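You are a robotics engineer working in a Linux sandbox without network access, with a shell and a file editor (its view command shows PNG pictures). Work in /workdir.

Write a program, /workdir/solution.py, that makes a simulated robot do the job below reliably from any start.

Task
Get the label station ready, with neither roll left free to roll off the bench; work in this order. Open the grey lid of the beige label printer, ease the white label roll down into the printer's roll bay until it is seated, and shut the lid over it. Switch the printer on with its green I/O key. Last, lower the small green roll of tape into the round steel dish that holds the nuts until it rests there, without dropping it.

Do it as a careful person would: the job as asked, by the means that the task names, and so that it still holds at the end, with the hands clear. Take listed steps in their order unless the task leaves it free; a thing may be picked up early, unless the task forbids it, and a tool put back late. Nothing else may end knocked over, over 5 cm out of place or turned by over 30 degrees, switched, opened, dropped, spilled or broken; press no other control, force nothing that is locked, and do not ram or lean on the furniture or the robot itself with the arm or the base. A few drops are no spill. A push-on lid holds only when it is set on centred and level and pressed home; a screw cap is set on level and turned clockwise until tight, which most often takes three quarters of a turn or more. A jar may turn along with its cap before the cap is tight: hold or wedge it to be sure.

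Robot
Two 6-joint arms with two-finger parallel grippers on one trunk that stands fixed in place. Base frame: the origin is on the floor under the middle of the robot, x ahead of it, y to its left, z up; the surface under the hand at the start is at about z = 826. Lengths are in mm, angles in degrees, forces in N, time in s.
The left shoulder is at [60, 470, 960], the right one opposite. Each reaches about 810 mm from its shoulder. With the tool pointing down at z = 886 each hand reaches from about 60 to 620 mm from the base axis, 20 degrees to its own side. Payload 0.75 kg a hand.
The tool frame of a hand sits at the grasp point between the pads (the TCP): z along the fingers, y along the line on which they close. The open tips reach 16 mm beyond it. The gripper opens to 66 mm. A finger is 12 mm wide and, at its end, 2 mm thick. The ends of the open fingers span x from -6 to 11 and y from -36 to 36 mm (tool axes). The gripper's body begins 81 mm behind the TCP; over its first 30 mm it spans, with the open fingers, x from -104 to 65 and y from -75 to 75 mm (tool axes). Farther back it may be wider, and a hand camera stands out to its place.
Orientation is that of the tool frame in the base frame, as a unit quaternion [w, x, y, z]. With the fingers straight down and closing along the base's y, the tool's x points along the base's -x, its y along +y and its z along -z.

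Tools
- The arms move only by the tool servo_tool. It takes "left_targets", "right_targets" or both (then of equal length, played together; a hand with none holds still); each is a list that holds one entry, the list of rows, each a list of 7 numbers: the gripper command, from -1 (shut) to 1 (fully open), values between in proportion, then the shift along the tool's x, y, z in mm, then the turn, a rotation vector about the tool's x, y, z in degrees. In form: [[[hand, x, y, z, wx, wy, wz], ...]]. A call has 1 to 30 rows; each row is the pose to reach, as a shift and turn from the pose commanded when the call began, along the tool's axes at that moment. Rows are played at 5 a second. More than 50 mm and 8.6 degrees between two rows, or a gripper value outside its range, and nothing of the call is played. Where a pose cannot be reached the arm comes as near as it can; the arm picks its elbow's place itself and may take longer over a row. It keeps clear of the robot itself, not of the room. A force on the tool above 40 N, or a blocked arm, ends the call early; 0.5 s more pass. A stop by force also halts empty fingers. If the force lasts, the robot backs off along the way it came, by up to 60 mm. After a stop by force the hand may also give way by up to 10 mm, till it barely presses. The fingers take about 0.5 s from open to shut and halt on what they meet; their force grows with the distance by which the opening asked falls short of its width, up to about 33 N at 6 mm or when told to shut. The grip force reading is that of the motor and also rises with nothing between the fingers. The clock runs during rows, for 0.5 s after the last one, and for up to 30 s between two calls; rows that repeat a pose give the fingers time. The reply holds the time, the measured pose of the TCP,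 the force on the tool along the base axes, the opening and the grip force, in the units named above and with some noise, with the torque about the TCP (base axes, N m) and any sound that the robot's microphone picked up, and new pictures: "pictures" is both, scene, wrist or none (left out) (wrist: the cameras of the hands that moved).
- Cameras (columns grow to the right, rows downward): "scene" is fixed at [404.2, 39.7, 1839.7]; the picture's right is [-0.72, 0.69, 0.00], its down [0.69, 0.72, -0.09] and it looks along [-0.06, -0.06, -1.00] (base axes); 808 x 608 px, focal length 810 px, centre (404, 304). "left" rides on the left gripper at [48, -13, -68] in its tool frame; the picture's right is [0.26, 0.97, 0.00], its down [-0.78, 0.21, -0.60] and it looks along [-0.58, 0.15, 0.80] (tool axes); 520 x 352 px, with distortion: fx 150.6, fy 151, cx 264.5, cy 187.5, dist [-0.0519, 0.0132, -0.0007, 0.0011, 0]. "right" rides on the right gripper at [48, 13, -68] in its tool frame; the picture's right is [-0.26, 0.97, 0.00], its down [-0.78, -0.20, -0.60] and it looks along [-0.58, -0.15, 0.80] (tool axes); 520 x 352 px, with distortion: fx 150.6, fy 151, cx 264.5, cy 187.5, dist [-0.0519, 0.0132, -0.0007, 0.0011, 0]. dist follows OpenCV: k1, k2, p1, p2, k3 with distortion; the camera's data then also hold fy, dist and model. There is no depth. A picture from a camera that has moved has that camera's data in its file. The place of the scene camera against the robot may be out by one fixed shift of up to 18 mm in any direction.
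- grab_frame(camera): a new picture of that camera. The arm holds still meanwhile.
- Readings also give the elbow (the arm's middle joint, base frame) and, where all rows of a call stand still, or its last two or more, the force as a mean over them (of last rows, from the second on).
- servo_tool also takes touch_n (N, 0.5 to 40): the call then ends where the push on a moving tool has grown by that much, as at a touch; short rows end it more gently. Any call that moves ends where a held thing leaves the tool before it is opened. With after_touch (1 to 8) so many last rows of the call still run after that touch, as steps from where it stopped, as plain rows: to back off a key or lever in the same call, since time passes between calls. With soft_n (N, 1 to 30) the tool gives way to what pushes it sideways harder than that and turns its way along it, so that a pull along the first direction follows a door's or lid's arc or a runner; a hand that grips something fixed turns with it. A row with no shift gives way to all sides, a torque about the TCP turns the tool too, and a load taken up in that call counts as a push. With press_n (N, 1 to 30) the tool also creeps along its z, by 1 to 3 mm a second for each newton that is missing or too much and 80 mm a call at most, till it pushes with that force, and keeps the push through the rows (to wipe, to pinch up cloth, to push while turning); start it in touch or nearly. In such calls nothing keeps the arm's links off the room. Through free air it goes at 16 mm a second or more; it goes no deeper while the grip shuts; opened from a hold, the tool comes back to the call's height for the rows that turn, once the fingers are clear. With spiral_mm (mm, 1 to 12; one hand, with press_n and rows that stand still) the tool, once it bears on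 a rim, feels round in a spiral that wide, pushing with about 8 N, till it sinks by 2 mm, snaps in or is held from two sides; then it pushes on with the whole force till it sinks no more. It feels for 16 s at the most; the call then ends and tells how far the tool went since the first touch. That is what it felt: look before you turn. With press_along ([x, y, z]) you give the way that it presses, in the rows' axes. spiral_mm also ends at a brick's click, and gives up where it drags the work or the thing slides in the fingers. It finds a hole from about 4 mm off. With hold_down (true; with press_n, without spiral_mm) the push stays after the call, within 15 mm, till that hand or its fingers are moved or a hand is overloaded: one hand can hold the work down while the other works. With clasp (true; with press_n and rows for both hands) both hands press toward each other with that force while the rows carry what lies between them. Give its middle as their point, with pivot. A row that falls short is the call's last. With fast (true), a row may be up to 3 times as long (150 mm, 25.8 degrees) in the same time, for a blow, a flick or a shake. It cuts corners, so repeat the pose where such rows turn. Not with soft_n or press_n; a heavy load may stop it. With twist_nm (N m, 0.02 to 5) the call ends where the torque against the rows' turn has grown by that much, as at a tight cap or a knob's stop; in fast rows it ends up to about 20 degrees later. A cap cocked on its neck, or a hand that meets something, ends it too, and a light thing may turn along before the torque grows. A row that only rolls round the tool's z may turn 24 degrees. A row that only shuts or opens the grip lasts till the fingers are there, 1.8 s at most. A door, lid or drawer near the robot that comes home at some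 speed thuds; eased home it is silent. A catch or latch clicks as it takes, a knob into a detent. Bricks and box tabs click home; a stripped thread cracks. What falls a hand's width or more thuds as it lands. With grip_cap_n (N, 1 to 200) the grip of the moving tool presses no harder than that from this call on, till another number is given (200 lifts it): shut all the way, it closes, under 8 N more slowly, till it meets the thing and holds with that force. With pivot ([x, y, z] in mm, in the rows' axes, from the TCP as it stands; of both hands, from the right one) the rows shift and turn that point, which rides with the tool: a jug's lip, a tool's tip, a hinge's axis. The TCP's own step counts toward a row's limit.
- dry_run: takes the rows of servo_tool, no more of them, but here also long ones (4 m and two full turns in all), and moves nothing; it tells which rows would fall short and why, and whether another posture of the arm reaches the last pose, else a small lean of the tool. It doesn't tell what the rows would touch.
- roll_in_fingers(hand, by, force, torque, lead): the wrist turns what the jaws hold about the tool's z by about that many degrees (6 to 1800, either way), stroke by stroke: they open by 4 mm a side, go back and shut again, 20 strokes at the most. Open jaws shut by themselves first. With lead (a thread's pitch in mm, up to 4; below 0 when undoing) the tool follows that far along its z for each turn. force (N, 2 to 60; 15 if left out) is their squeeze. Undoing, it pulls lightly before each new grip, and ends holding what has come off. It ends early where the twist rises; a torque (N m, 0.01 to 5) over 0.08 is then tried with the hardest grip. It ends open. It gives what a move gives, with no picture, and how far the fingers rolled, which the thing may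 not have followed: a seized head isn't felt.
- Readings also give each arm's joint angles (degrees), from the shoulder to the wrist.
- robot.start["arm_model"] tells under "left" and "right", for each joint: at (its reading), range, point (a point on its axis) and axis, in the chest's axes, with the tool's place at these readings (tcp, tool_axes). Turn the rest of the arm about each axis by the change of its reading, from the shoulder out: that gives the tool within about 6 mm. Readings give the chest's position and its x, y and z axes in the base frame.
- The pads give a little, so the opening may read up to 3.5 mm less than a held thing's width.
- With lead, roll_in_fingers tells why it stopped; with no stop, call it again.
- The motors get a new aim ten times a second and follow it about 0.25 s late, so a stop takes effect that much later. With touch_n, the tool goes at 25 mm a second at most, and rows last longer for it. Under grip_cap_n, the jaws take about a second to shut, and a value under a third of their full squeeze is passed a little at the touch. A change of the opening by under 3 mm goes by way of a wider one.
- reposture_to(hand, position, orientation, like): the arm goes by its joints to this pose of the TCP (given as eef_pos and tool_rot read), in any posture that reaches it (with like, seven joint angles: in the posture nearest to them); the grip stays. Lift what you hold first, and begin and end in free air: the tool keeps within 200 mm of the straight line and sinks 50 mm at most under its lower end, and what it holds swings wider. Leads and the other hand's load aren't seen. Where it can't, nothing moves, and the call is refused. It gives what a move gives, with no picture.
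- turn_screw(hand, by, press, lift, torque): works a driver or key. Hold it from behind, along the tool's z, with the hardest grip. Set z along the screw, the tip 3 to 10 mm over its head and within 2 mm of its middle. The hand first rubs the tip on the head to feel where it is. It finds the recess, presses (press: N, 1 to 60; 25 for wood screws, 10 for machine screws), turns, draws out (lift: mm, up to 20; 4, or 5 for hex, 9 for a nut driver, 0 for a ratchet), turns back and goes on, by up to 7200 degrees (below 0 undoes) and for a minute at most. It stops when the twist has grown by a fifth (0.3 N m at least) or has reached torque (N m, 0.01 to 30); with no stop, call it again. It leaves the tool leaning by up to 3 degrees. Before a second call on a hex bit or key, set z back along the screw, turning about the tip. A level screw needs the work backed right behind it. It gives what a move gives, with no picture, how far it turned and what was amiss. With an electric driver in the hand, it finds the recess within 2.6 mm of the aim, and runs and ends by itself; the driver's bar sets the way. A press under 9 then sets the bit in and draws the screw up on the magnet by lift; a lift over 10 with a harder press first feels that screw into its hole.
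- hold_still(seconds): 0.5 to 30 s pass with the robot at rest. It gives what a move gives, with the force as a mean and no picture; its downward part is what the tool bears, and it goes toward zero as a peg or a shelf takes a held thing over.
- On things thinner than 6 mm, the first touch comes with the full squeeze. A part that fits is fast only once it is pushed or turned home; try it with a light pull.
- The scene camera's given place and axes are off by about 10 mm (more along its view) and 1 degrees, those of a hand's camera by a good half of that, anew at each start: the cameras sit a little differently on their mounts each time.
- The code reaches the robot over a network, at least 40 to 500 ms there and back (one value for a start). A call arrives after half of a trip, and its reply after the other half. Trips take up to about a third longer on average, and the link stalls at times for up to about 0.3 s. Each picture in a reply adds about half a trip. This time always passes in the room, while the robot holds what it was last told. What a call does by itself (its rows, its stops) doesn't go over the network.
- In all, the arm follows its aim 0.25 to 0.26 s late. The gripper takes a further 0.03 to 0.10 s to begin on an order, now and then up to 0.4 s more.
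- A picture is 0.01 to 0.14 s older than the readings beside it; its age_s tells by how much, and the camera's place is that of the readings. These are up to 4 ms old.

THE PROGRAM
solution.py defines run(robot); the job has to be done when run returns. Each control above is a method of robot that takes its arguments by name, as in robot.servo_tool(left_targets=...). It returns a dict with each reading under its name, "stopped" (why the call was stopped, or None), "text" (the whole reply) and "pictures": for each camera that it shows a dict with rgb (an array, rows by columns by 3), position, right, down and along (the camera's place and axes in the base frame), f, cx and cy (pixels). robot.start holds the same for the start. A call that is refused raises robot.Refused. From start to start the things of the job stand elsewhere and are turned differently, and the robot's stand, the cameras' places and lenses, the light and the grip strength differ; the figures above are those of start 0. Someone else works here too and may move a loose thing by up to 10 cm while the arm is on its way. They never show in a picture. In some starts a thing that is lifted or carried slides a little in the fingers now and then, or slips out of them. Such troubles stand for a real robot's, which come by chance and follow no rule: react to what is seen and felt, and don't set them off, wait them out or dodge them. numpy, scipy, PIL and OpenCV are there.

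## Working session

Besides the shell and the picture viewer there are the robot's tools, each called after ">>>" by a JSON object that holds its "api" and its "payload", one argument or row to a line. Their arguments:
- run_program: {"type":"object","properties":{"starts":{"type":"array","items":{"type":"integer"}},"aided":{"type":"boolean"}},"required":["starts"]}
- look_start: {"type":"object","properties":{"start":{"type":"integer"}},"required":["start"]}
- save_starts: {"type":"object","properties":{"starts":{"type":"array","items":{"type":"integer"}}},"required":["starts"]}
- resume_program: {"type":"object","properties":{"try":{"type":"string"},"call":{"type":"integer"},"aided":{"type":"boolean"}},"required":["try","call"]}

Start 0 reads:
t: 0.0
left_eef_pos: [273.6, 98.8, 1168.2]
left_tool_rot: [-0.003, 0.0, 1.0, 0.006]
left_force: [-0.4, 0.5, 0.7]
left_ft_torque: [-0.02, 0.04, -0.02]
left_finger_gap: 66.2
left_finger_force: 0.2
left_joint angles: [60.1, 23.8, 0.0, 34.5, 0.0, 122.4, 60.1]
left_elbow: [146.7, 320.3, 1211.4]
right_eef_pos: [295.0, -195.8, 1168.9]
right_tool_rot: [-0.004, 0.0, 1.0, -0.004]
right_force: [-0.2, 0.0, 0.2]
right_ft_torque: [0.01, -0.02, -0.01]
right_finger_gap: 66.1
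right_finger_force: 0.1
right_joint angles: [49.4, 5.2, 0.0, 62.2, 0.0, 113.3, 49.3]
right_elbow: [116.3, -402.9, 1253.4]
chest position: [0.3, 0.2, 959.9]
chest axes: [[1.0, 0.0, 0.0], [0.0, 1.0, 0.0], [0.0, 0.0, 1.0]]
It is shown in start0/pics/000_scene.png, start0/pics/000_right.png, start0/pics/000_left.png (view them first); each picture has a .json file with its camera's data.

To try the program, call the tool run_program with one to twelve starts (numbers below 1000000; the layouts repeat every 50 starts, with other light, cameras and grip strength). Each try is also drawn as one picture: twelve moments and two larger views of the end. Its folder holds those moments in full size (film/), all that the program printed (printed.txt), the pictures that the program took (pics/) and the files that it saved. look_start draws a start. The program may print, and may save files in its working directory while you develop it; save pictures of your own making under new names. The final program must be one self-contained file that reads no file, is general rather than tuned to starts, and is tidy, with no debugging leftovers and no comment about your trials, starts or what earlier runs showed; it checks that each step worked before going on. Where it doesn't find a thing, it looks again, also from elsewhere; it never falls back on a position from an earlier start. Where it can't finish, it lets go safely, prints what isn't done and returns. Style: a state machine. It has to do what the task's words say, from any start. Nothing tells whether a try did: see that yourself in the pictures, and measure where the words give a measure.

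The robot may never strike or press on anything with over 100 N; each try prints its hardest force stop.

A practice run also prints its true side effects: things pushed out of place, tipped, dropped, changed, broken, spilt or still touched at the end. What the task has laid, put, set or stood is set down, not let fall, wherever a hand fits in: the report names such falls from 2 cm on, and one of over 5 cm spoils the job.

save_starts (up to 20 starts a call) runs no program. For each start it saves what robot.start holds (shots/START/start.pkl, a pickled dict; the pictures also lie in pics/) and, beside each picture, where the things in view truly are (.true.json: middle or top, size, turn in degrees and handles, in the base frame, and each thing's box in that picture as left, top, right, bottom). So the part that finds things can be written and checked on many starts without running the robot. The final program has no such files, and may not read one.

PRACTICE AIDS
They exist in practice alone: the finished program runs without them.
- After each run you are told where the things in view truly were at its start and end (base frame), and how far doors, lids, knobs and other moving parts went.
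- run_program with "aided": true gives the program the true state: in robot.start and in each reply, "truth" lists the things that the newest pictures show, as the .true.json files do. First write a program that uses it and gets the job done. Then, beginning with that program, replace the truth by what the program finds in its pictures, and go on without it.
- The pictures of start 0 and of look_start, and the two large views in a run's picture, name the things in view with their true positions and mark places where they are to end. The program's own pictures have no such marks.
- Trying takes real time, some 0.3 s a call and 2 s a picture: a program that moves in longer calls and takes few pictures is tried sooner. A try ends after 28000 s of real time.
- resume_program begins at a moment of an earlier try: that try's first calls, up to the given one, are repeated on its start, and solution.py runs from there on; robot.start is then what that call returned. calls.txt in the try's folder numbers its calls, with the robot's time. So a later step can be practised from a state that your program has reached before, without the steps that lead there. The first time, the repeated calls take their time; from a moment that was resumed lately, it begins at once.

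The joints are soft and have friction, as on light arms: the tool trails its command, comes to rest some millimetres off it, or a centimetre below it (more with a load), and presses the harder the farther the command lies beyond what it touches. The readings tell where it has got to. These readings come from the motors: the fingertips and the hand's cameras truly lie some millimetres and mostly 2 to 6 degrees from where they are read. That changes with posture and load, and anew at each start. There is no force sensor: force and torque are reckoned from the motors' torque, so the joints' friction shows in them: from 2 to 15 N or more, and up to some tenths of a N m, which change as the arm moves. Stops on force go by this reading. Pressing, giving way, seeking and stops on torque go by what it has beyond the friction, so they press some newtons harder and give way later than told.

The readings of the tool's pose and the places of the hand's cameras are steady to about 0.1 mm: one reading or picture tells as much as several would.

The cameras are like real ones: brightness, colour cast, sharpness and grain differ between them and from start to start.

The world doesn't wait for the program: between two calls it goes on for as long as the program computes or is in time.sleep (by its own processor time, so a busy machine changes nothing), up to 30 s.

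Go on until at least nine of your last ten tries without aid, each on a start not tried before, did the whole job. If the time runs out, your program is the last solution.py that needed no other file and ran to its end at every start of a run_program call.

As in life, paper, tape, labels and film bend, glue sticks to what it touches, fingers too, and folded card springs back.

```bash
cd /workdir && ls -laR . | head -50 && cat start0/pics/*.json; nproc; free -g; python3 -c "import cv2, scipy, numpy, sys; print(cv2.__version__, scipy.__version__, numpy.__version__, sys.version)"; pip list 2>/dev/null
```

```text
.:
total 16
drwxr-xr-x  4 agent agent 4096 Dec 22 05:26 .
drwxr-xr-x 22 root  root  4096 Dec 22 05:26 ..
drwxr-xr-x  2 agent agent 4096 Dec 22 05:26 pics
drwxr-xr-x  3 agent agent 4096 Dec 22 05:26 start0

./pics:
total 8
drwxr-xr-x 2 agent agent 4096 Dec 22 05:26 .
drwxr-xr-x 4 agent agent 4096 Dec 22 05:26 ..

./start0:
total 12
drwxr-xr-x 3 agent agent 4096 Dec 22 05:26 .
drwxr-xr-x 4 agent agent 4096 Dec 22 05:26 ..
drwxr-xr-x 2 agent agent 4096 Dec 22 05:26 pics

./start0/pics:
total 1160
drwxr-xr-x 2 agent agent   4096 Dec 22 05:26 .
drwxr-xr-x 3 agent agent   4096 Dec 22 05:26 ..
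-rw-r--r-- 1 agent agent    274 Jan  1  1970 000_left.json
-rw-r--r-- 1 agent agent 255702 Jan  1  1970 000_left.png
-rw-r--r-- 1 agent agent    277 Jan  1  1970 000_right.json
-rw-r--r-- 1 agent agent 276552 Jan  1  1970 000_right.png
-rw-r--r-- 1 agent agent    194 Jan  1  1970 000_scene.json
-rw-r--r-- 1 agent agent 630721 Jan  1  1970 000_scene.png
{"position": [226.3, 85.8, 1236.4], "right": [-0.2573, 0.9662, 0.0136], "down": [0.7793, 0.1991, 0.5942], "along": [0.5714, 0.1635, -0.8042], "f": 150.6, "cx": 264.5, "cy": 187.5, "fy": 151.0, "dist": [-0.0519, 0.0132, -0.0007, 0.0011, 0], "model": "radial", "age_s": 0.031}{"position": [248.6, -182.7, 1237.7], "right": [0.2539, 0.9671, -0.0105], "down": [0.7803, -0.1984, 0.593], "along": [0.5715, -0.1588, -0.8051], "f": 150.6, "cx": 264.5, "cy": 187.5, "fy": 151.0, "dist": [-0.0519, 0.0132, -0.0007, 0.0011, 0], "model": "radial", "age_s": 0.033}{"position": [404.2, 39.7, 1839.7], "right": [-0.7244, 0.6894, 0.0], "down": [0.6867, 0.7215, -0.0894], "along": [-0.0616, -0.0647, -0.996], "f": 809.6, "cx": 404.0, "cy": 304.0, "age_s": 0.028}2
               total        used        free      shared  buff/cache   available
Mem:               3           0           3           0           0           3
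Swap:              0           0           0
4.12.0 1.16.1 2.3.5 3.13.15 (main, Aug  5 2026, 12:25:43) [GCC 15.3.0]
```

View /workdir/start0/pics/000_scene.png

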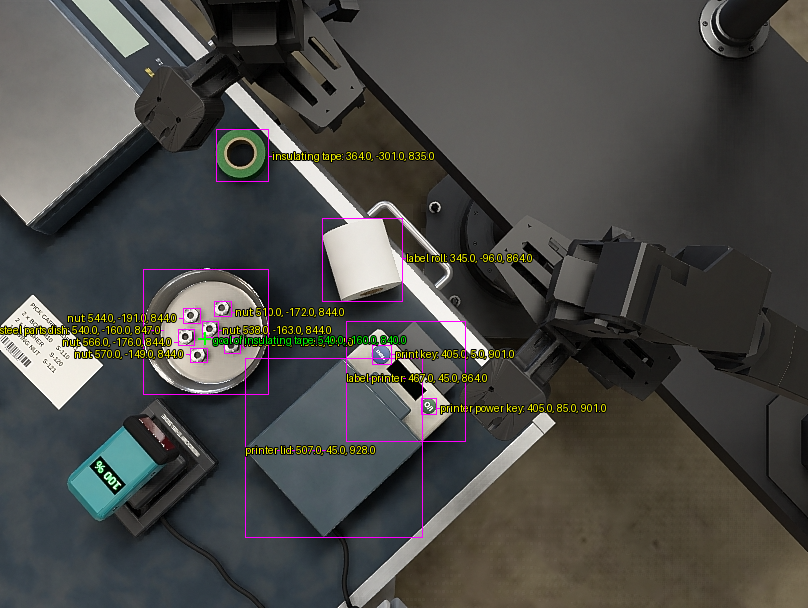

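View /workdir/start0/pics/000_right.png

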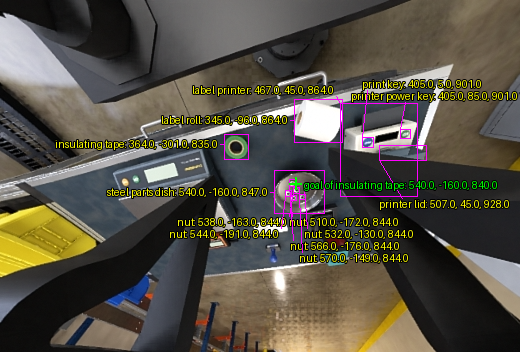

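View /workdir/start0/pics/000_left.png

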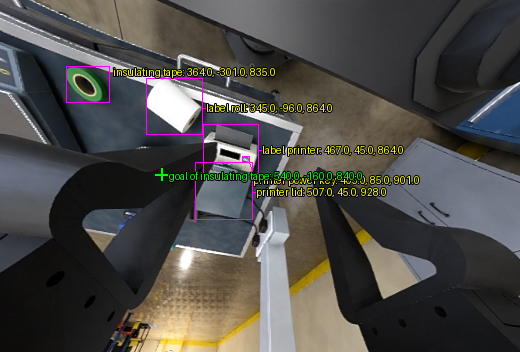

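>>> {"api": "save_starts", "payload": {
  "starts": [0,1,2,3,4,5,6,7,8,9,10,11,12,13,14,15,16,17,18,19]
}}

```text
shots/0: start.pkl, pics/000_scene.true.json, pics/000_right.true.json, pics/000_left.true.json
shots/1: start.pkl, pics/000_scene.true.json, pics/000_right.true.json, pics/000_left.true.json
shots/2: start.pkl, pics/000_scene.true.json, pics/000_right.true.json, pics/000_left.true.json
shots/3: start.pkl, pics/000_scene.true.json, pics/000_right.true.json, pics/000_left.true.json
shots/4: start.pkl, pics/000_scene.true.json, pics/000_right.true.json, pics/000_left.true.json
shots/5: start.pkl, pics/000_scene.true.json, pics/000_right.true.json, pics/000_left.true.json
shots/6: start.pkl, pics/000_scene.true.json, pics/000_right.true.json, pics/000_left.true.json
shots/7: start.pkl, pics/000_scene.true.json, pics/000_right.true.json, pics/000_left.true.json
shots/8: start.pkl, pics/000_scene.true.json, pics/000_right.true.json, pics/000_left.true.json
shots/9: start.pkl, pics/000_scene.true.json, pics/000_right.true.json, pics/000_left.true.json
shots/10: start.pkl, pics/000_scene.true.json, pics/000_right.true.json, pics/000_left.true.json
shots/11: start.pkl, pics/000_scene.true.json, pics/000_right.true.json, pics/000_left.true.json
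shots/12: start.pkl, pics/000_scene.true.json, pics/000_right.true.json, pics/000_left.true.json
shots/13: start.pkl, pics/000_scene.true.json, pics/000_right.true.json, pics/000_left.true.json
shots/14: start.pkl, pics/000_scene.true.json, pics/000_right.true.json, pics/000_left.true.json
shots/15: start.pkl, pics/000_scene.true.json, pics/000_right.true.json, pics/000_left.true.json
shots/16: start.pkl, pics/000_scene.true.json, pics/000_right.true.json, pics/000_left.true.json
shots/17: start.pkl, pics/000_scene.true.json, pics/000_right.true.json, pics/000_left.true.json
shots/18: start.pkl, pics/000_scene.true.json, pics/000_right.true.json, pics/000_left.true.json
shots/19: start.pkl, pics/000_scene.true.json, pics/000_right.true.json, pics/000_left.true.json
```

```bash
cd /workdir && ls -R shots/0 && cat shots/0/pics/000_scene.true.json && python3 -c "
import pickle
d=pickle.load(open('shots/0/start.pkl','rb'))
for k,v in d.items():
    if k=='pictures':
        for c,p in v.items(): print(c,{a:(b if a!='rgb' else b.shape) for a,b in p.items()})
    else: print(k,v)
"
```

```text
shots/0:
pics
start.pkl

shots/0/pics:
000_left.json
000_left.png
000_left.true.json
000_right.json
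000_right.png
000_right.true.json
000_scene.json
000_scene.png
000_scene.true.json
{"time_s": 0.0, "things": [{"name": "printer lid", "centre": [507.0, 45.0, 928.0], "handles": [[427.0, 45.0, 933.0]], "moves": "turns", "axis": [0.0, 1.0, 0.0], "pivot": [585.0, 45.0, 903.0], "now": -0.0, "shut_open": [0.0, 105.0], "box": [245, 358, 422, 537]}, {"name": "label roll", "centre": [345.0, -96.0, 864.0], "size": [80.0, 76.0, 76.0], "yaw": -116.0, "tilt": 0, "foot_top_z": [826.0, 902.0], "box": [322, 218, 402, 301]}, {"name": "printer power key", "centre": [405.0, 85.0, 901.0], "handles": [[405.0, 85.0, 903.0]], "moves": "slides", "axis": [0.0, 0.0, -1.0], "now": -0.0, "shut_open": [0.0, 2.0], "box": [421, 398, 436, 414]}, {"name": "insulating tape", "centre": [364.0, -301.0, 835.0], "size": [62.0, 62.0, 19.0], "yaw": 36.0, "tilt": 0, "foot_top_z": [826.0, 845.0], "box": [216, 129, 268, 181]}, {"name": "parts dish", "top": [540.0, -160.0, 840.0], "size": [94.0, 94.0], "yaw": -90.0}, {"name": "print key", "centre": [405.0, 5.0, 901.0], "handles": [[405.0, 5.0, 903.0]], "moves": "slides", "axis": [0.0, 0.0, -1.0], "now": -0.0, "shut_open": [0.0, 2.0], "box": [372, 345, 391, 364]}, {"name": "label printer", "centre": [467.0, 45.0, 864.0], "size": [130.0, 236.0, 77.0], "yaw": -90.0, "tilt": 0, "foot_top_z": [826.0, 903.0], "box": [346, 321, 465, 441]}, {"name": "nut", "centre": [510.0, -172.0, 844.0], "size": [19.0, 16.0, 8.0], "yaw": 25.0, "tilt": 0, "foot_top_z": [840.0, 848.0], "box": [214, 301, 231, 316]}, {"name": "nut", "centre": [538.0, -163.0, 844.0], "size": [19.0, 16.0, 8.0], "yaw": 2.0, "tilt": 0, "foot_top_z": [840.0, 848.0], "box": [202, 321, 218, 337]}, {"name": "nut", "centre": [532.0, -130.0, 844.0], "size": [19.0, 16.0, 8.0], "yaw": -21.0, "tilt": 0, "foot_top_z": [840.0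, 848.0], "box": [224, 337, 240, 353]}, {"name": "nut", "centre": [544.0, -191.0, 844.0], "size": [19.0, 16.0, 8.0], "yaw": -90.0, "tilt": 0, "foot_top_z": [840.0, 848.0], "box": [183, 308, 200, 323]}, {"name": "steel parts dish", "centre": [540.0, -160.0, 847.0], "size": [150.0, 146.0, 42.0], "yaw": -90.0, "tilt": 0, "foot_top_z": [826.0, 868.0], "box": [143, 269, 268, 394]}, {"name": "nut", "centre": [566.0, -176.0, 844.0], "size": [19.0, 16.0, 8.0], "yaw": -67.0, "tilt": 0, "foot_top_z": [840.0, 848.0], "box": [178, 329, 194, 345]}, {"name": "nut", "centre": [570.0, -149.0, 844.0], "size": [19.0, 16.0, 8.0], "yaw": -44.0, "tilt": 0, "foot_top_z": [840.0, 848.0], "box": [190, 348, 207, 362]}]}stopped None
text t: 0.0
left_eef_pos: [273.6, 98.8, 1168.2]
left_tool_rot: [-0.003, 0.0, 1.0, 0.006]
left_force: [-0.4, 0.5, 0.7]
left_ft_torque: [-0.02, 0.04, -0.02]
left_finger_gap: 66.2
left_finger_force: 0.2
left_joint angles: [60.1, 23.8, 0.0, 34.5, 0.0, 122.4, 60.1]
left_elbow: [146.7, 320.3, 1211.4]
right_eef_pos: [295.0, -195.8, 1168.9]
right_tool_rot: [-0.004, 0.0, 1.0, -0.004]
right_force: [-0.2, 0.0, 0.2]
right_ft_torque: [0.01, -0.02, -0.01]
right_finger_gap: 66.1
right_finger_force: 0.1
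right_joint angles: [49.4, 5.2, 0.0, 62.2, 0.0, 113.3, 49.3]
right_elbow: [116.3, -402.9, 1253.4]
chest position: [0.3, 0.2, 959.9]
chest axes: [[1.0, 0.0, 0.0], [0.0, 1.0, 0.0], [0.0, 0.0, 1.0]]
t 0.0
left_eef_pos [273.6, 98.8, 1168.2]
left_tool_rot [-0.003, 0.0, 1.0, 0.006]
left_force [-0.4, 0.5, 0.7]
left_ft_torque [-0.02, 0.04, -0.02]
left_finger_gap 66.2
left_finger_force 0.2
left_joint angles [60.1, 23.8, 0.0, 34.5, 0.0, 122.4, 60.1]
left_elbow [146.7, 320.3, 1211.4]
right_eef_pos [295.0, -195.8, 1168.9]
right_tool_rot [-0.004, 0.0, 1.0, -0.004]
right_force [-0.2, 0.0, 0.2]
right_ft_torque [0.01, -0.02, -0.01]
right_finger_gap 66.1
right_finger_force 0.1
right_joint angles [49.4, 5.2, 0.0, 62.2, 0.0, 113.3, 49.3]
right_elbow [116.3, -402.9, 1253.4]
chest position [0.3, 0.2, 959.9]
chest axes [[1.0, 0.0, 0.0], [0.0, 1.0, 0.0], [0.0, 0.0, 1.0]]
scene {'position': array([ 404.2,   39.7, 1839.7]), 'right': array([-0.7244,  0.6894,  0.    ]), 'down': array([ 0.6867,  0.7215, -0.0894]), 'along': array([-0.0616, -0.0647, -0.996 ]), 'f': 809.6, 'cx': 404.0, 'cy': 304.0, 'age_s': 0.028, 'rgb': (608, 808, 3)}
right {'position': array([ 248.6, -182.7, 1237.7]), 'right': array([ 0.2539,  0.9671, -0.0105]), 'down': array([ 0.7803, -0.1984,  0.593 ]), 'along': array([ 0.5715, -0.1588, -0.8051]), 'f': 150.6, 'cx': 264.5, 'cy': 187.5, 'fy': 151.0, 'dist': array([-0.0519,  0.0132, -0.0007,  0.0011,  0.    ]), 'model': 'radial', 'age_s': 0.033, 'rgb': (352, 520, 3)}
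left {'position': array([ 226.3,   85.8, 1236.4]), 'right': array([-0.2573,  0.9662,  0.0136]), 'down': array([0.7793, 0.1991, 0.5942]), 'along': array([ 0.5714,  0.1635, -0.8042]), 'f': 150.6, 'cx': 264.5, 'cy': 187.5, 'fy': 151.0, 'dist': array([-0.0519,  0.0132, -0.0007,  0.0011,  0.    ]), 'model': 'radial', 'age_s': 0.031, 'rgb': (352, 520, 3)}
arm_model {'left': {'at': [60.11, 23.83, 0.0, 34.52, -0.01, 122.43, 60.08], 'range': [[-175.0, 175.0], [-104.0, 70.0], [0.0, 0.0], [2.0, 178.0], [-175.0, 175.0], [-105.0, 126.0], [-175.0, 175.0]], 'point': [[60.0, 470.0, -48.1], [60.0, 470.0, 0.0], [60.0, 470.0, 0.0], [147.6, 317.7, 250.4], [232.4, 170.1, 355.3], [274.8, 96.3, 407.8], [274.1, 97.5, 303.1]], 'axis': [[0.0, 0.0, -1.0], [0.867, 0.4983, 0.0], [0.0, 0.0, 0.0], [0.867, 0.4983, 0.0], [-0.4242, 0.738, -0.5248], [0.8669, 0.4984, 0.0002], [0.0066, -0.0118, 0.9999]], 'slides': [False, False, False, False, False, False, False], 'tcp': [273.6, 98.6, 208.1], 'tool_axes': [[-1.0, -0.0004, 0.0058], [-0.0003, 0.9999, 0.0118], [-0.0058, 0.0118, -0.9999]]}, 'right': {'at': [49.4, 5.19, 0.0, 62.2, -0.05, 113.28, 49.29], 'range': [[-175.0, 175.0], [-104.0, 70.0], [0.0, 0.0], [2.0, 178.0], [-175.0, 175.0], [-105.0, 126.0], [-175.0, 175.0]], 'point': [[60.0, -470.0, -48.0], [60.0, -470.0, 0.0], [60.0, -470.0, 0.0], [116.3, -404.3, 293.4], [236.4, -264.2, 370.3], [296.5, -194.1, 408.7], [295.7, -195.1, 304.0]], 'axis': [[0.0, 0.0, 1.0], [-0.7593, 0.6507, 0.0], [0.0, 0.0, 0.0], [-0.7593, 0.6507, 0.0], [0.6007, 0.701, 0.3844], [-0.7591, 0.651, -0.0008], [-0.0071, -0.0095, -0.9999]], 'slides': [False, False, False, False, False, False, False], 'tcp': [295.1, -196.0, 209.0], 'tool_axes': [[-1.0, -0.0008, 0.0063], [-0.0008, 1.0, -0.0094], [-0.0063, -0.0095, -0.9999]]}}
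```

```bash
cd /workdir && mkdir -p dev && cat > dev/summ.py <<'E'
import pickle,json,glob,sys,numpy as np,cv2
ims=[]
for s in sorted(int(p.split('/')[-1]) for p in glob.glob('shots/*')):
    d=pickle.load(open(f'shots/{s}/start.pkl','rb'))
    T={}
    for c in ['left','right','scene']:
        for t in json.load(open(f'shots/{s}/pics/000_{c}.true.json'))['things']: T[t['name']]=t
    g=lambda n,k='centre': T.get(n,{}).get(k)
    print(s,'PR',g('label printer'),g('label printer','size'),g('label printer','yaw'),'ROLL',g('label roll'),g('label roll','size'),g('label roll','yaw'),g('label roll','tilt'),'TAPE',g('insulating tape'),g('insulating tape','size'),g('insulating tape','tilt'),'DISH',g('steel parts dish'),g('steel parts dish','size'))
    print('    key',g('printer power key'),g('print key'),'handle',g('printer lid','handles'),g('printer lid','pivot'),'cam',d['pictures']['scene']['position'],d['pictures']['scene']['f'],d['left_eef_pos'],d['right_eef_pos'],d['chest position'], [n for n in T if n not in('label printer','label roll','insulating tape','steel parts dish','nut','printer lid','print key','printer power key','parts dish')])
    im=d['pictures']['scene']['rgb'][:,:,::-1].copy()
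    cv2.putText(im,str(s),(10,40),0,1.3,(0,255,255),3)
    ims.append(im)
for k in range(0,len(ims),6):
    a=ims[k:k+6]
    while len(a)<6: a.append(np.zeros_like(ims[0]))
    m=np.vstack([np.hstack(a[:3]),np.hstack(a[3:])])
    cv2.imwrite(f'dev/m{k//6}.jpg',cv2.resize(m,None,fx=.8,fy=.8,interpolation=cv2.INTER_AREA))
E
python3 dev/summ.py
```

```text
0 PR [467.0, 45.0, 864.0] [130.0, 236.0, 77.0] -90.0 ROLL [345.0, -96.0, 864.0] [80.0, 76.0, 76.0] -116.0 0 TAPE [364.0, -301.0, 835.0] [62.0, 62.0, 19.0] 0 DISH [540.0, -160.0, 847.0] [150.0, 146.0, 42.0]
    key [405.0, 85.0, 901.0] [405.0, 5.0, 901.0] handle [[427.0, 45.0, 933.0]] [585.0, 45.0, 903.0] cam [ 404.2   39.7 1839.7] 809.6 [273.6, 98.8, 1168.2] [295.0, -195.8, 1168.9] [0.3, 0.2, 959.9] []
1 PR [367.0, 145.0, 864.0] [130.0, 236.0, 77.0] -90.0 ROLL [237.0, -71.0, 864.0] [80.0, 76.0, 76.0] -94.0 0 TAPE [298.0, -167.0, 835.0] [62.0, 62.0, 19.0] 0 DISH None None
    key [305.0, 185.0, 901.0] [305.0, 105.0, 901.0] handle [[327.0, 145.0, 933.0]] [485.0, 145.0, 903.0] cam [ 403.1 -284.7 1901.5] 835.2 [299.9, 189.6, 1169.2] [300.3, -469.6, 1157.9] [0.0, 0.2, 960.0] ['scale power key', 'tare key', 'parts scale', 'label printer plug', 'label printer cord', 'barcode scanner', 'come key']
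2 PR [417.0, 95.0, 864.0] [130.0, 236.0, 77.0] -90.0 ROLL [330.0, -30.0, 864.0] [80.0, 76.0, 76.0] 100.0 0 TAPE [362.0, -269.0, 835.0] [62.0, 62.0, 19.0] 0 DISH [490.0, -110.0, 847.0] [150.0, 146.0, 42.0]
    key [355.0, 135.0, 901.0] [355.0, 55.0, 901.0] handle [[377.0, 95.0, 933.0]] [535.0, 95.0, 903.0] cam [ 467.4  -99.6 1841.3] 713.2 [274.2, 95.8, 1168.0] [255.4, -138.3, 1169.0] [-0.1, 0.1, 960.0] ['label printer plug', 'label printer cord']
3 PR [417.0, 95.0, 864.0] [130.0, 236.0, 77.0] -90.0 ROLL [295.0, -93.0, 864.0] [80.0, 76.0, 76.0] -61.0 0 TAPE [441.0, -248.0, 835.0] [62.0, 62.0, 19.0] 0 DISH [490.0, -110.0, 847.0] [150.0, 146.0, 42.0]
    key [355.0, 135.0, 901.0] [355.0, 55.0, 901.0] handle [[377.0, 95.0, 933.0]] [535.0, 95.0, 903.0] cam [ 365.2 -104.  1858.5] 722.2 [273.4, 99.2, 1167.9] [262.6, -123.9, 1168.7] [-0.1, -0.0, 960.2] ['label printer plug']
4 PR [367.0, 145.0, 864.0] [130.0, 236.0, 77.0] -90.0 ROLL [259.0, -82.0, 864.0] [80.0, 76.0, 76.0] -16.0 0 TAPE [241.0, -190.0, 835.0] [62.0, 62.0, 19.0] 0 DISH None None
    key [305.0, 185.0, 901.0] [305.0, 105.0, 901.0] handle [[327.0, 145.0, 933.0]] [485.0, 145.0, 903.0] cam [ -46.1 -236.6 1865.3] 693.8 [307.8, 175.9, 1168.6] [300.7, -469.9, 1158.1] [-0.1, 0.0, 960.0] ['scale power key', 'tare key', 'parts scale', 'label printer plug', 'label printer cord', 'barcode scanner']
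5 PR [417.0, 95.0, 864.0] [130.0, 236.0, 77.0] -90.0 ROLL [302.0, -61.0, 864.0] [80.0, 76.0, 76.0] 110.0 0 TAPE [296.0, -225.0, 835.0] [62.0, 62.0, 19.0] 0 DISH [490.0, -110.0, 847.0] [150.0, 146.0, 42.0]
    key [355.0, 135.0, 901.0] [355.0, 55.0, 901.0] handle [[377.0, 95.0, 933.0]] [535.0, 95.0, 903.0] cam [ 430.2  -61.6 1843.9] 749.6 [271.8, 102.8, 1168.5] [257.9, -132.7, 1168.8] [-0.1, 0.0, 960.0] ['label printer plug', 'label printer cord']
6 PR [417.0, 145.0, 864.0] [130.0, 236.0, 77.0] -90.0 ROLL [326.0, -22.0, 864.0] [80.0, 76.0, 76.0] -21.0 0 TAPE [447.0, -213.0, 835.0] [62.0, 62.0, 19.0] 0 DISH [490.0, -60.0, 847.0] [150.0, 146.0, 42.0]
    key [355.0, 185.0, 901.0] [355.0, 105.0, 901.0] handle [[377.0, 145.0, 933.0]] [535.0, 145.0, 903.0] cam [ 390.1  -56.2 1856. ] 696.8 [255.2, 138.2, 1169.7] [268.8, -108.8, 1168.8] [0.1, 0.1, 959.7] []
7 PR [467.0, 45.0, 864.0] [130.0, 236.0, 77.0] -90.0 ROLL [397.0, -234.0, 864.0] [80.0, 76.0, 76.0] -24.0 0 TAPE [523.0, -292.0, 835.0] [62.0, 62.0, 19.0] 0 DISH [540.0, -160.0, 847.0] [150.0, 146.0, 42.0]
    key [405.0, 85.0, 901.0] [405.0, 5.0, 901.0] handle [[427.0, 45.0, 933.0]] [585.0, 45.0, 903.0] cam [ 717.3   42.  1919. ] 805.7 [300.2, 469.8, 1166.2] [279.7, -217.9, 1169.5] [0.0, -0.1, 960.0] []
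8 PR [417.0, 145.0, 864.0] [130.0, 236.0, 77.0] -90.0 ROLL [285.0, -104.0, 864.0] [80.0, 76.0, 76.0] 87.0 0 TAPE [531.0, -227.0, 835.0] [62.0, 62.0, 19.0] 0 DISH [490.0, -60.0, 847.0] [150.0, 146.0, 42.0]
    key [355.0, 185.0, 901.0] [355.0, 105.0, 901.0] handle [[377.0, 145.0, 933.0]] [535.0, 145.0, 903.0] cam [ 400.1 -182.1 1892.1] 725.9 [306.8, 178.6, 1169.5] [271.7, -102.6, 1168.1] [-0.1, 0.1, 960.2] ['label printer plug', 'label printer cord']
9 PR [417.0, 45.0, 864.0] [130.0, 236.0, 77.0] -90.0 ROLL [354.0, -152.0, 864.0] [80.0, 76.0, 76.0] 15.0 0 TAPE [328.0, -307.0, 835.0] [62.0, 62.0, 19.0] 0 DISH [490.0, -160.0, 847.0] [150.0, 146.0, 42.0]
    key [355.0, 85.0, 901.0] [355.0, 5.0, 901.0] handle [[377.0, 45.0, 933.0]] [535.0, 45.0, 903.0] cam [ 314.5 -310.3 1812.3] 723.2 [274.9, 94.2, 1168.3] [253.9, -140.4, 1169.8] [0.1, -0.1, 960.1] ['label printer plug', 'label printer cord']
10 PR [467.0, 95.0, 864.0] [130.0, 236.0, 77.0] -90.0 ROLL [350.0, -60.0, 864.0] [80.0, 76.0, 76.0] -14.0 0 TAPE [361.0, -260.0, 835.0] [62.0, 62.0, 19.0] 0 DISH [540.0, -110.0, 847.0] [150.0, 146.0, 42.0]
    key [405.0, 135.0, 901.0] [405.0, 55.0, 901.0] handle [[427.0, 95.0, 933.0]] [585.0, 95.0, 903.0] cam [ 531.6 -220.4 1826.6] 718.7 [261.2, 125.7, 1169.3] [266.8, -114.6, 1168.3] [-0.1, -0.1, 959.9] []
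11 PR [467.0, 95.0, 864.0] [130.0, 236.0, 77.0] -90.0 ROLL [391.0, -76.0, 864.0] [80.0, 76.0, 76.0] 13.0 0 TAPE [362.0, -229.0, 835.0] [62.0, 62.0, 19.0] 0 DISH [540.0, -110.0, 847.0] [150.0, 146.0, 42.0]
    key [405.0, 135.0, 901.0] [405.0, 55.0, 901.0] handle [[427.0, 95.0, 933.0]] [585.0, 95.0, 903.0] cam [ 4.1910e+02 -1.6000e+00  1.8395e+03] 774.4 [276.6, 89.4, 1167.9] [266.9, -113.2, 1168.7] [-0.0, 0.1, 959.8] []
12 PR [467.0, 145.0, 864.0] [130.0, 236.0, 77.0] -90.0 ROLL [343.0, -84.0, 864.0] [80.0, 76.0, 76.0] 120.0 0 TAPE [532.0, -192.0, 835.0] [62.0, 62.0, 19.0] 0 DISH None None
    key [405.0, 185.0, 901.0] [405.0, 105.0, 901.0] handle [[427.0, 145.0, 933.0]] [585.0, 145.0, 903.0] cam [ 624.3  -25.4 1872.2] 747.7 [304.9, 181.1, 1168.9] [300.4, -470.1, 1157.9] [0.0, -0.0, 959.8] ['scale power key', 'tare key', 'parts scale', 'label printer plug']
13 PR [367.0, 145.0, 864.0] [130.0, 236.0, 77.0] -90.0 ROLL [276.0, -38.0, 864.0] [80.0, 76.0, 76.0] -36.0 0 TAPE [320.0, -205.0, 835.0] [62.0, 62.0, 19.0] 0 DISH None None
    key [305.0, 185.0, 901.0] [305.0, 105.0, 901.0] handle [[327.0, 145.0, 933.0]] [485.0, 145.0, 903.0] cam [ -54.2 -127.8 1857.8] 756.8 [297.5, 193.0, 1169.0] [300.6, -470.4, 1158.5] [0.1, 0.1, 960.1] ['scale power key', 'tare key', 'parts scale', 'label printer plug', 'label printer cord', 'barcode scanner', 'come key', 'down key']
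14 PR [417.0, 95.0, 864.0] [130.0, 236.0, 77.0] -90.0 ROLL [304.0, -169.0, 864.0] [80.0, 76.0, 76.0] 43.0 0 TAPE [419.0, -260.0, 835.0] [62.0, 62.0, 19.0] 0 DISH [490.0, -110.0, 847.0] [150.0, 146.0, 42.0]
    key [355.0, 135.0, 901.0] [355.0, 55.0, 901.0] handle [[377.0, 95.0, 933.0]] [535.0, 95.0, 903.0] cam [ 247.5  234.8 1794.8] 795.6 [265.7, 116.3, 1169.0] [305.6, -179.9, 1168.9] [-0.1, 0.1, 959.9] ['label printer plug', 'barcode scanner']
15 PR [417.0, 45.0, 864.0] [130.0, 236.0, 77.0] -90.0 ROLL [353.0, -132.0, 864.0] [80.0, 76.0, 76.0] -167.0 0 TAPE [499.0, -320.0, 835.0] [62.0, 62.0, 19.0] 0 DISH [490.0, -160.0, 847.0] [150.0, 146.0, 42.0]
    key [355.0, 85.0, 901.0] [355.0, 5.0, 901.0] handle [[377.0, 45.0, 933.0]] [535.0, 45.0, 903.0] cam [ 509.6  -14.6 1988.4] 835.2 [300.5, 469.7, 1163.9] [258.9, -130.7, 1169.2] [-0.1, -0.0, 960.0] []
16 PR [467.0, 145.0, 864.0] [130.0, 236.0, 77.0] -90.0 ROLL [339.0, -29.0, 864.0] [80.0, 76.0, 76.0] 95.0 0 TAPE [413.0, -180.0, 835.0] [62.0, 62.0, 19.0] 0 DISH None None
    key [405.0, 185.0, 901.0] [405.0, 105.0, 901.0] handle [[427.0, 145.0, 933.0]] [585.0, 145.0, 903.0] cam [ 504.8 -401.9 1870.4] 835.2 [262.9, 124.6, 1169.0] [300.1, -470.1, 1158.4] [0.1, -0.1, 960.1] ["printer's roll bay", 'scale power key', 'tare key', 'parts scale']
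17 PR [367.0, 95.0, 864.0] [130.0, 236.0, 77.0] -90.0 ROLL [236.0, -65.0, 864.0] [80.0, 76.0, 76.0] -85.0 0 TAPE [261.0, -179.0, 835.0] [62.0, 62.0, 19.0] 0 DISH [440.0, -110.0, 847.0] [150.0, 146.0, 42.0]
    key [305.0, 135.0, 901.0] [305.0, 55.0, 901.0] handle [[327.0, 95.0, 933.0]] [485.0, 95.0, 903.0] cam [ 468.7  -91.1 1817.5] 726.7 [260.0, 128.4, 1169.5] [270.6, -105.3, 1168.6] [0.1, -0.0, 960.0] ['label printer plug', 'barcode scanner']
18 PR [417.0, 45.0, 864.0] [130.0, 236.0, 77.0] -90.0 ROLL [285.0, -162.0, 864.0] [80.0, 76.0, 76.0] -177.0 0 TAPE [527.0, -322.0, 835.0] [62.0, 62.0, 19.0] 0 DISH [490.0, -160.0, 847.0] [150.0, 146.0, 42.0]
    key [355.0, 85.0, 901.0] [355.0, 5.0, 901.0] handle [[377.0, 45.0, 933.0]] [535.0, 45.0, 903.0] cam [ 421.9  -18.  2019.7] 835.2 [300.1, 469.9, 1165.4] [288.2, -206.2, 1169.7] [-0.0, 0.1, 960.0] ['barcode scanner']
19 PR [467.0, 95.0, 864.0] [130.0, 236.0, 77.0] -90.0 ROLL [353.0, -167.0, 864.0] [80.0, 76.0, 76.0] -69.0 0 TAPE [445.0, -282.0, 835.0] [62.0, 62.0, 19.0] 0 DISH [540.0, -110.0, 847.0] [150.0, 146.0, 42.0]
    key [405.0, 135.0, 901.0] [405.0, 55.0, 901.0] handle [[427.0, 95.0, 933.0]] [585.0, 95.0, 903.0] cam [ 430.3  -11.6 1856.8] 637.8 [274.7, 95.2, 1167.8] [307.4, -175.8, 1169.2] [0.0, -0.0, 960.1] []
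```

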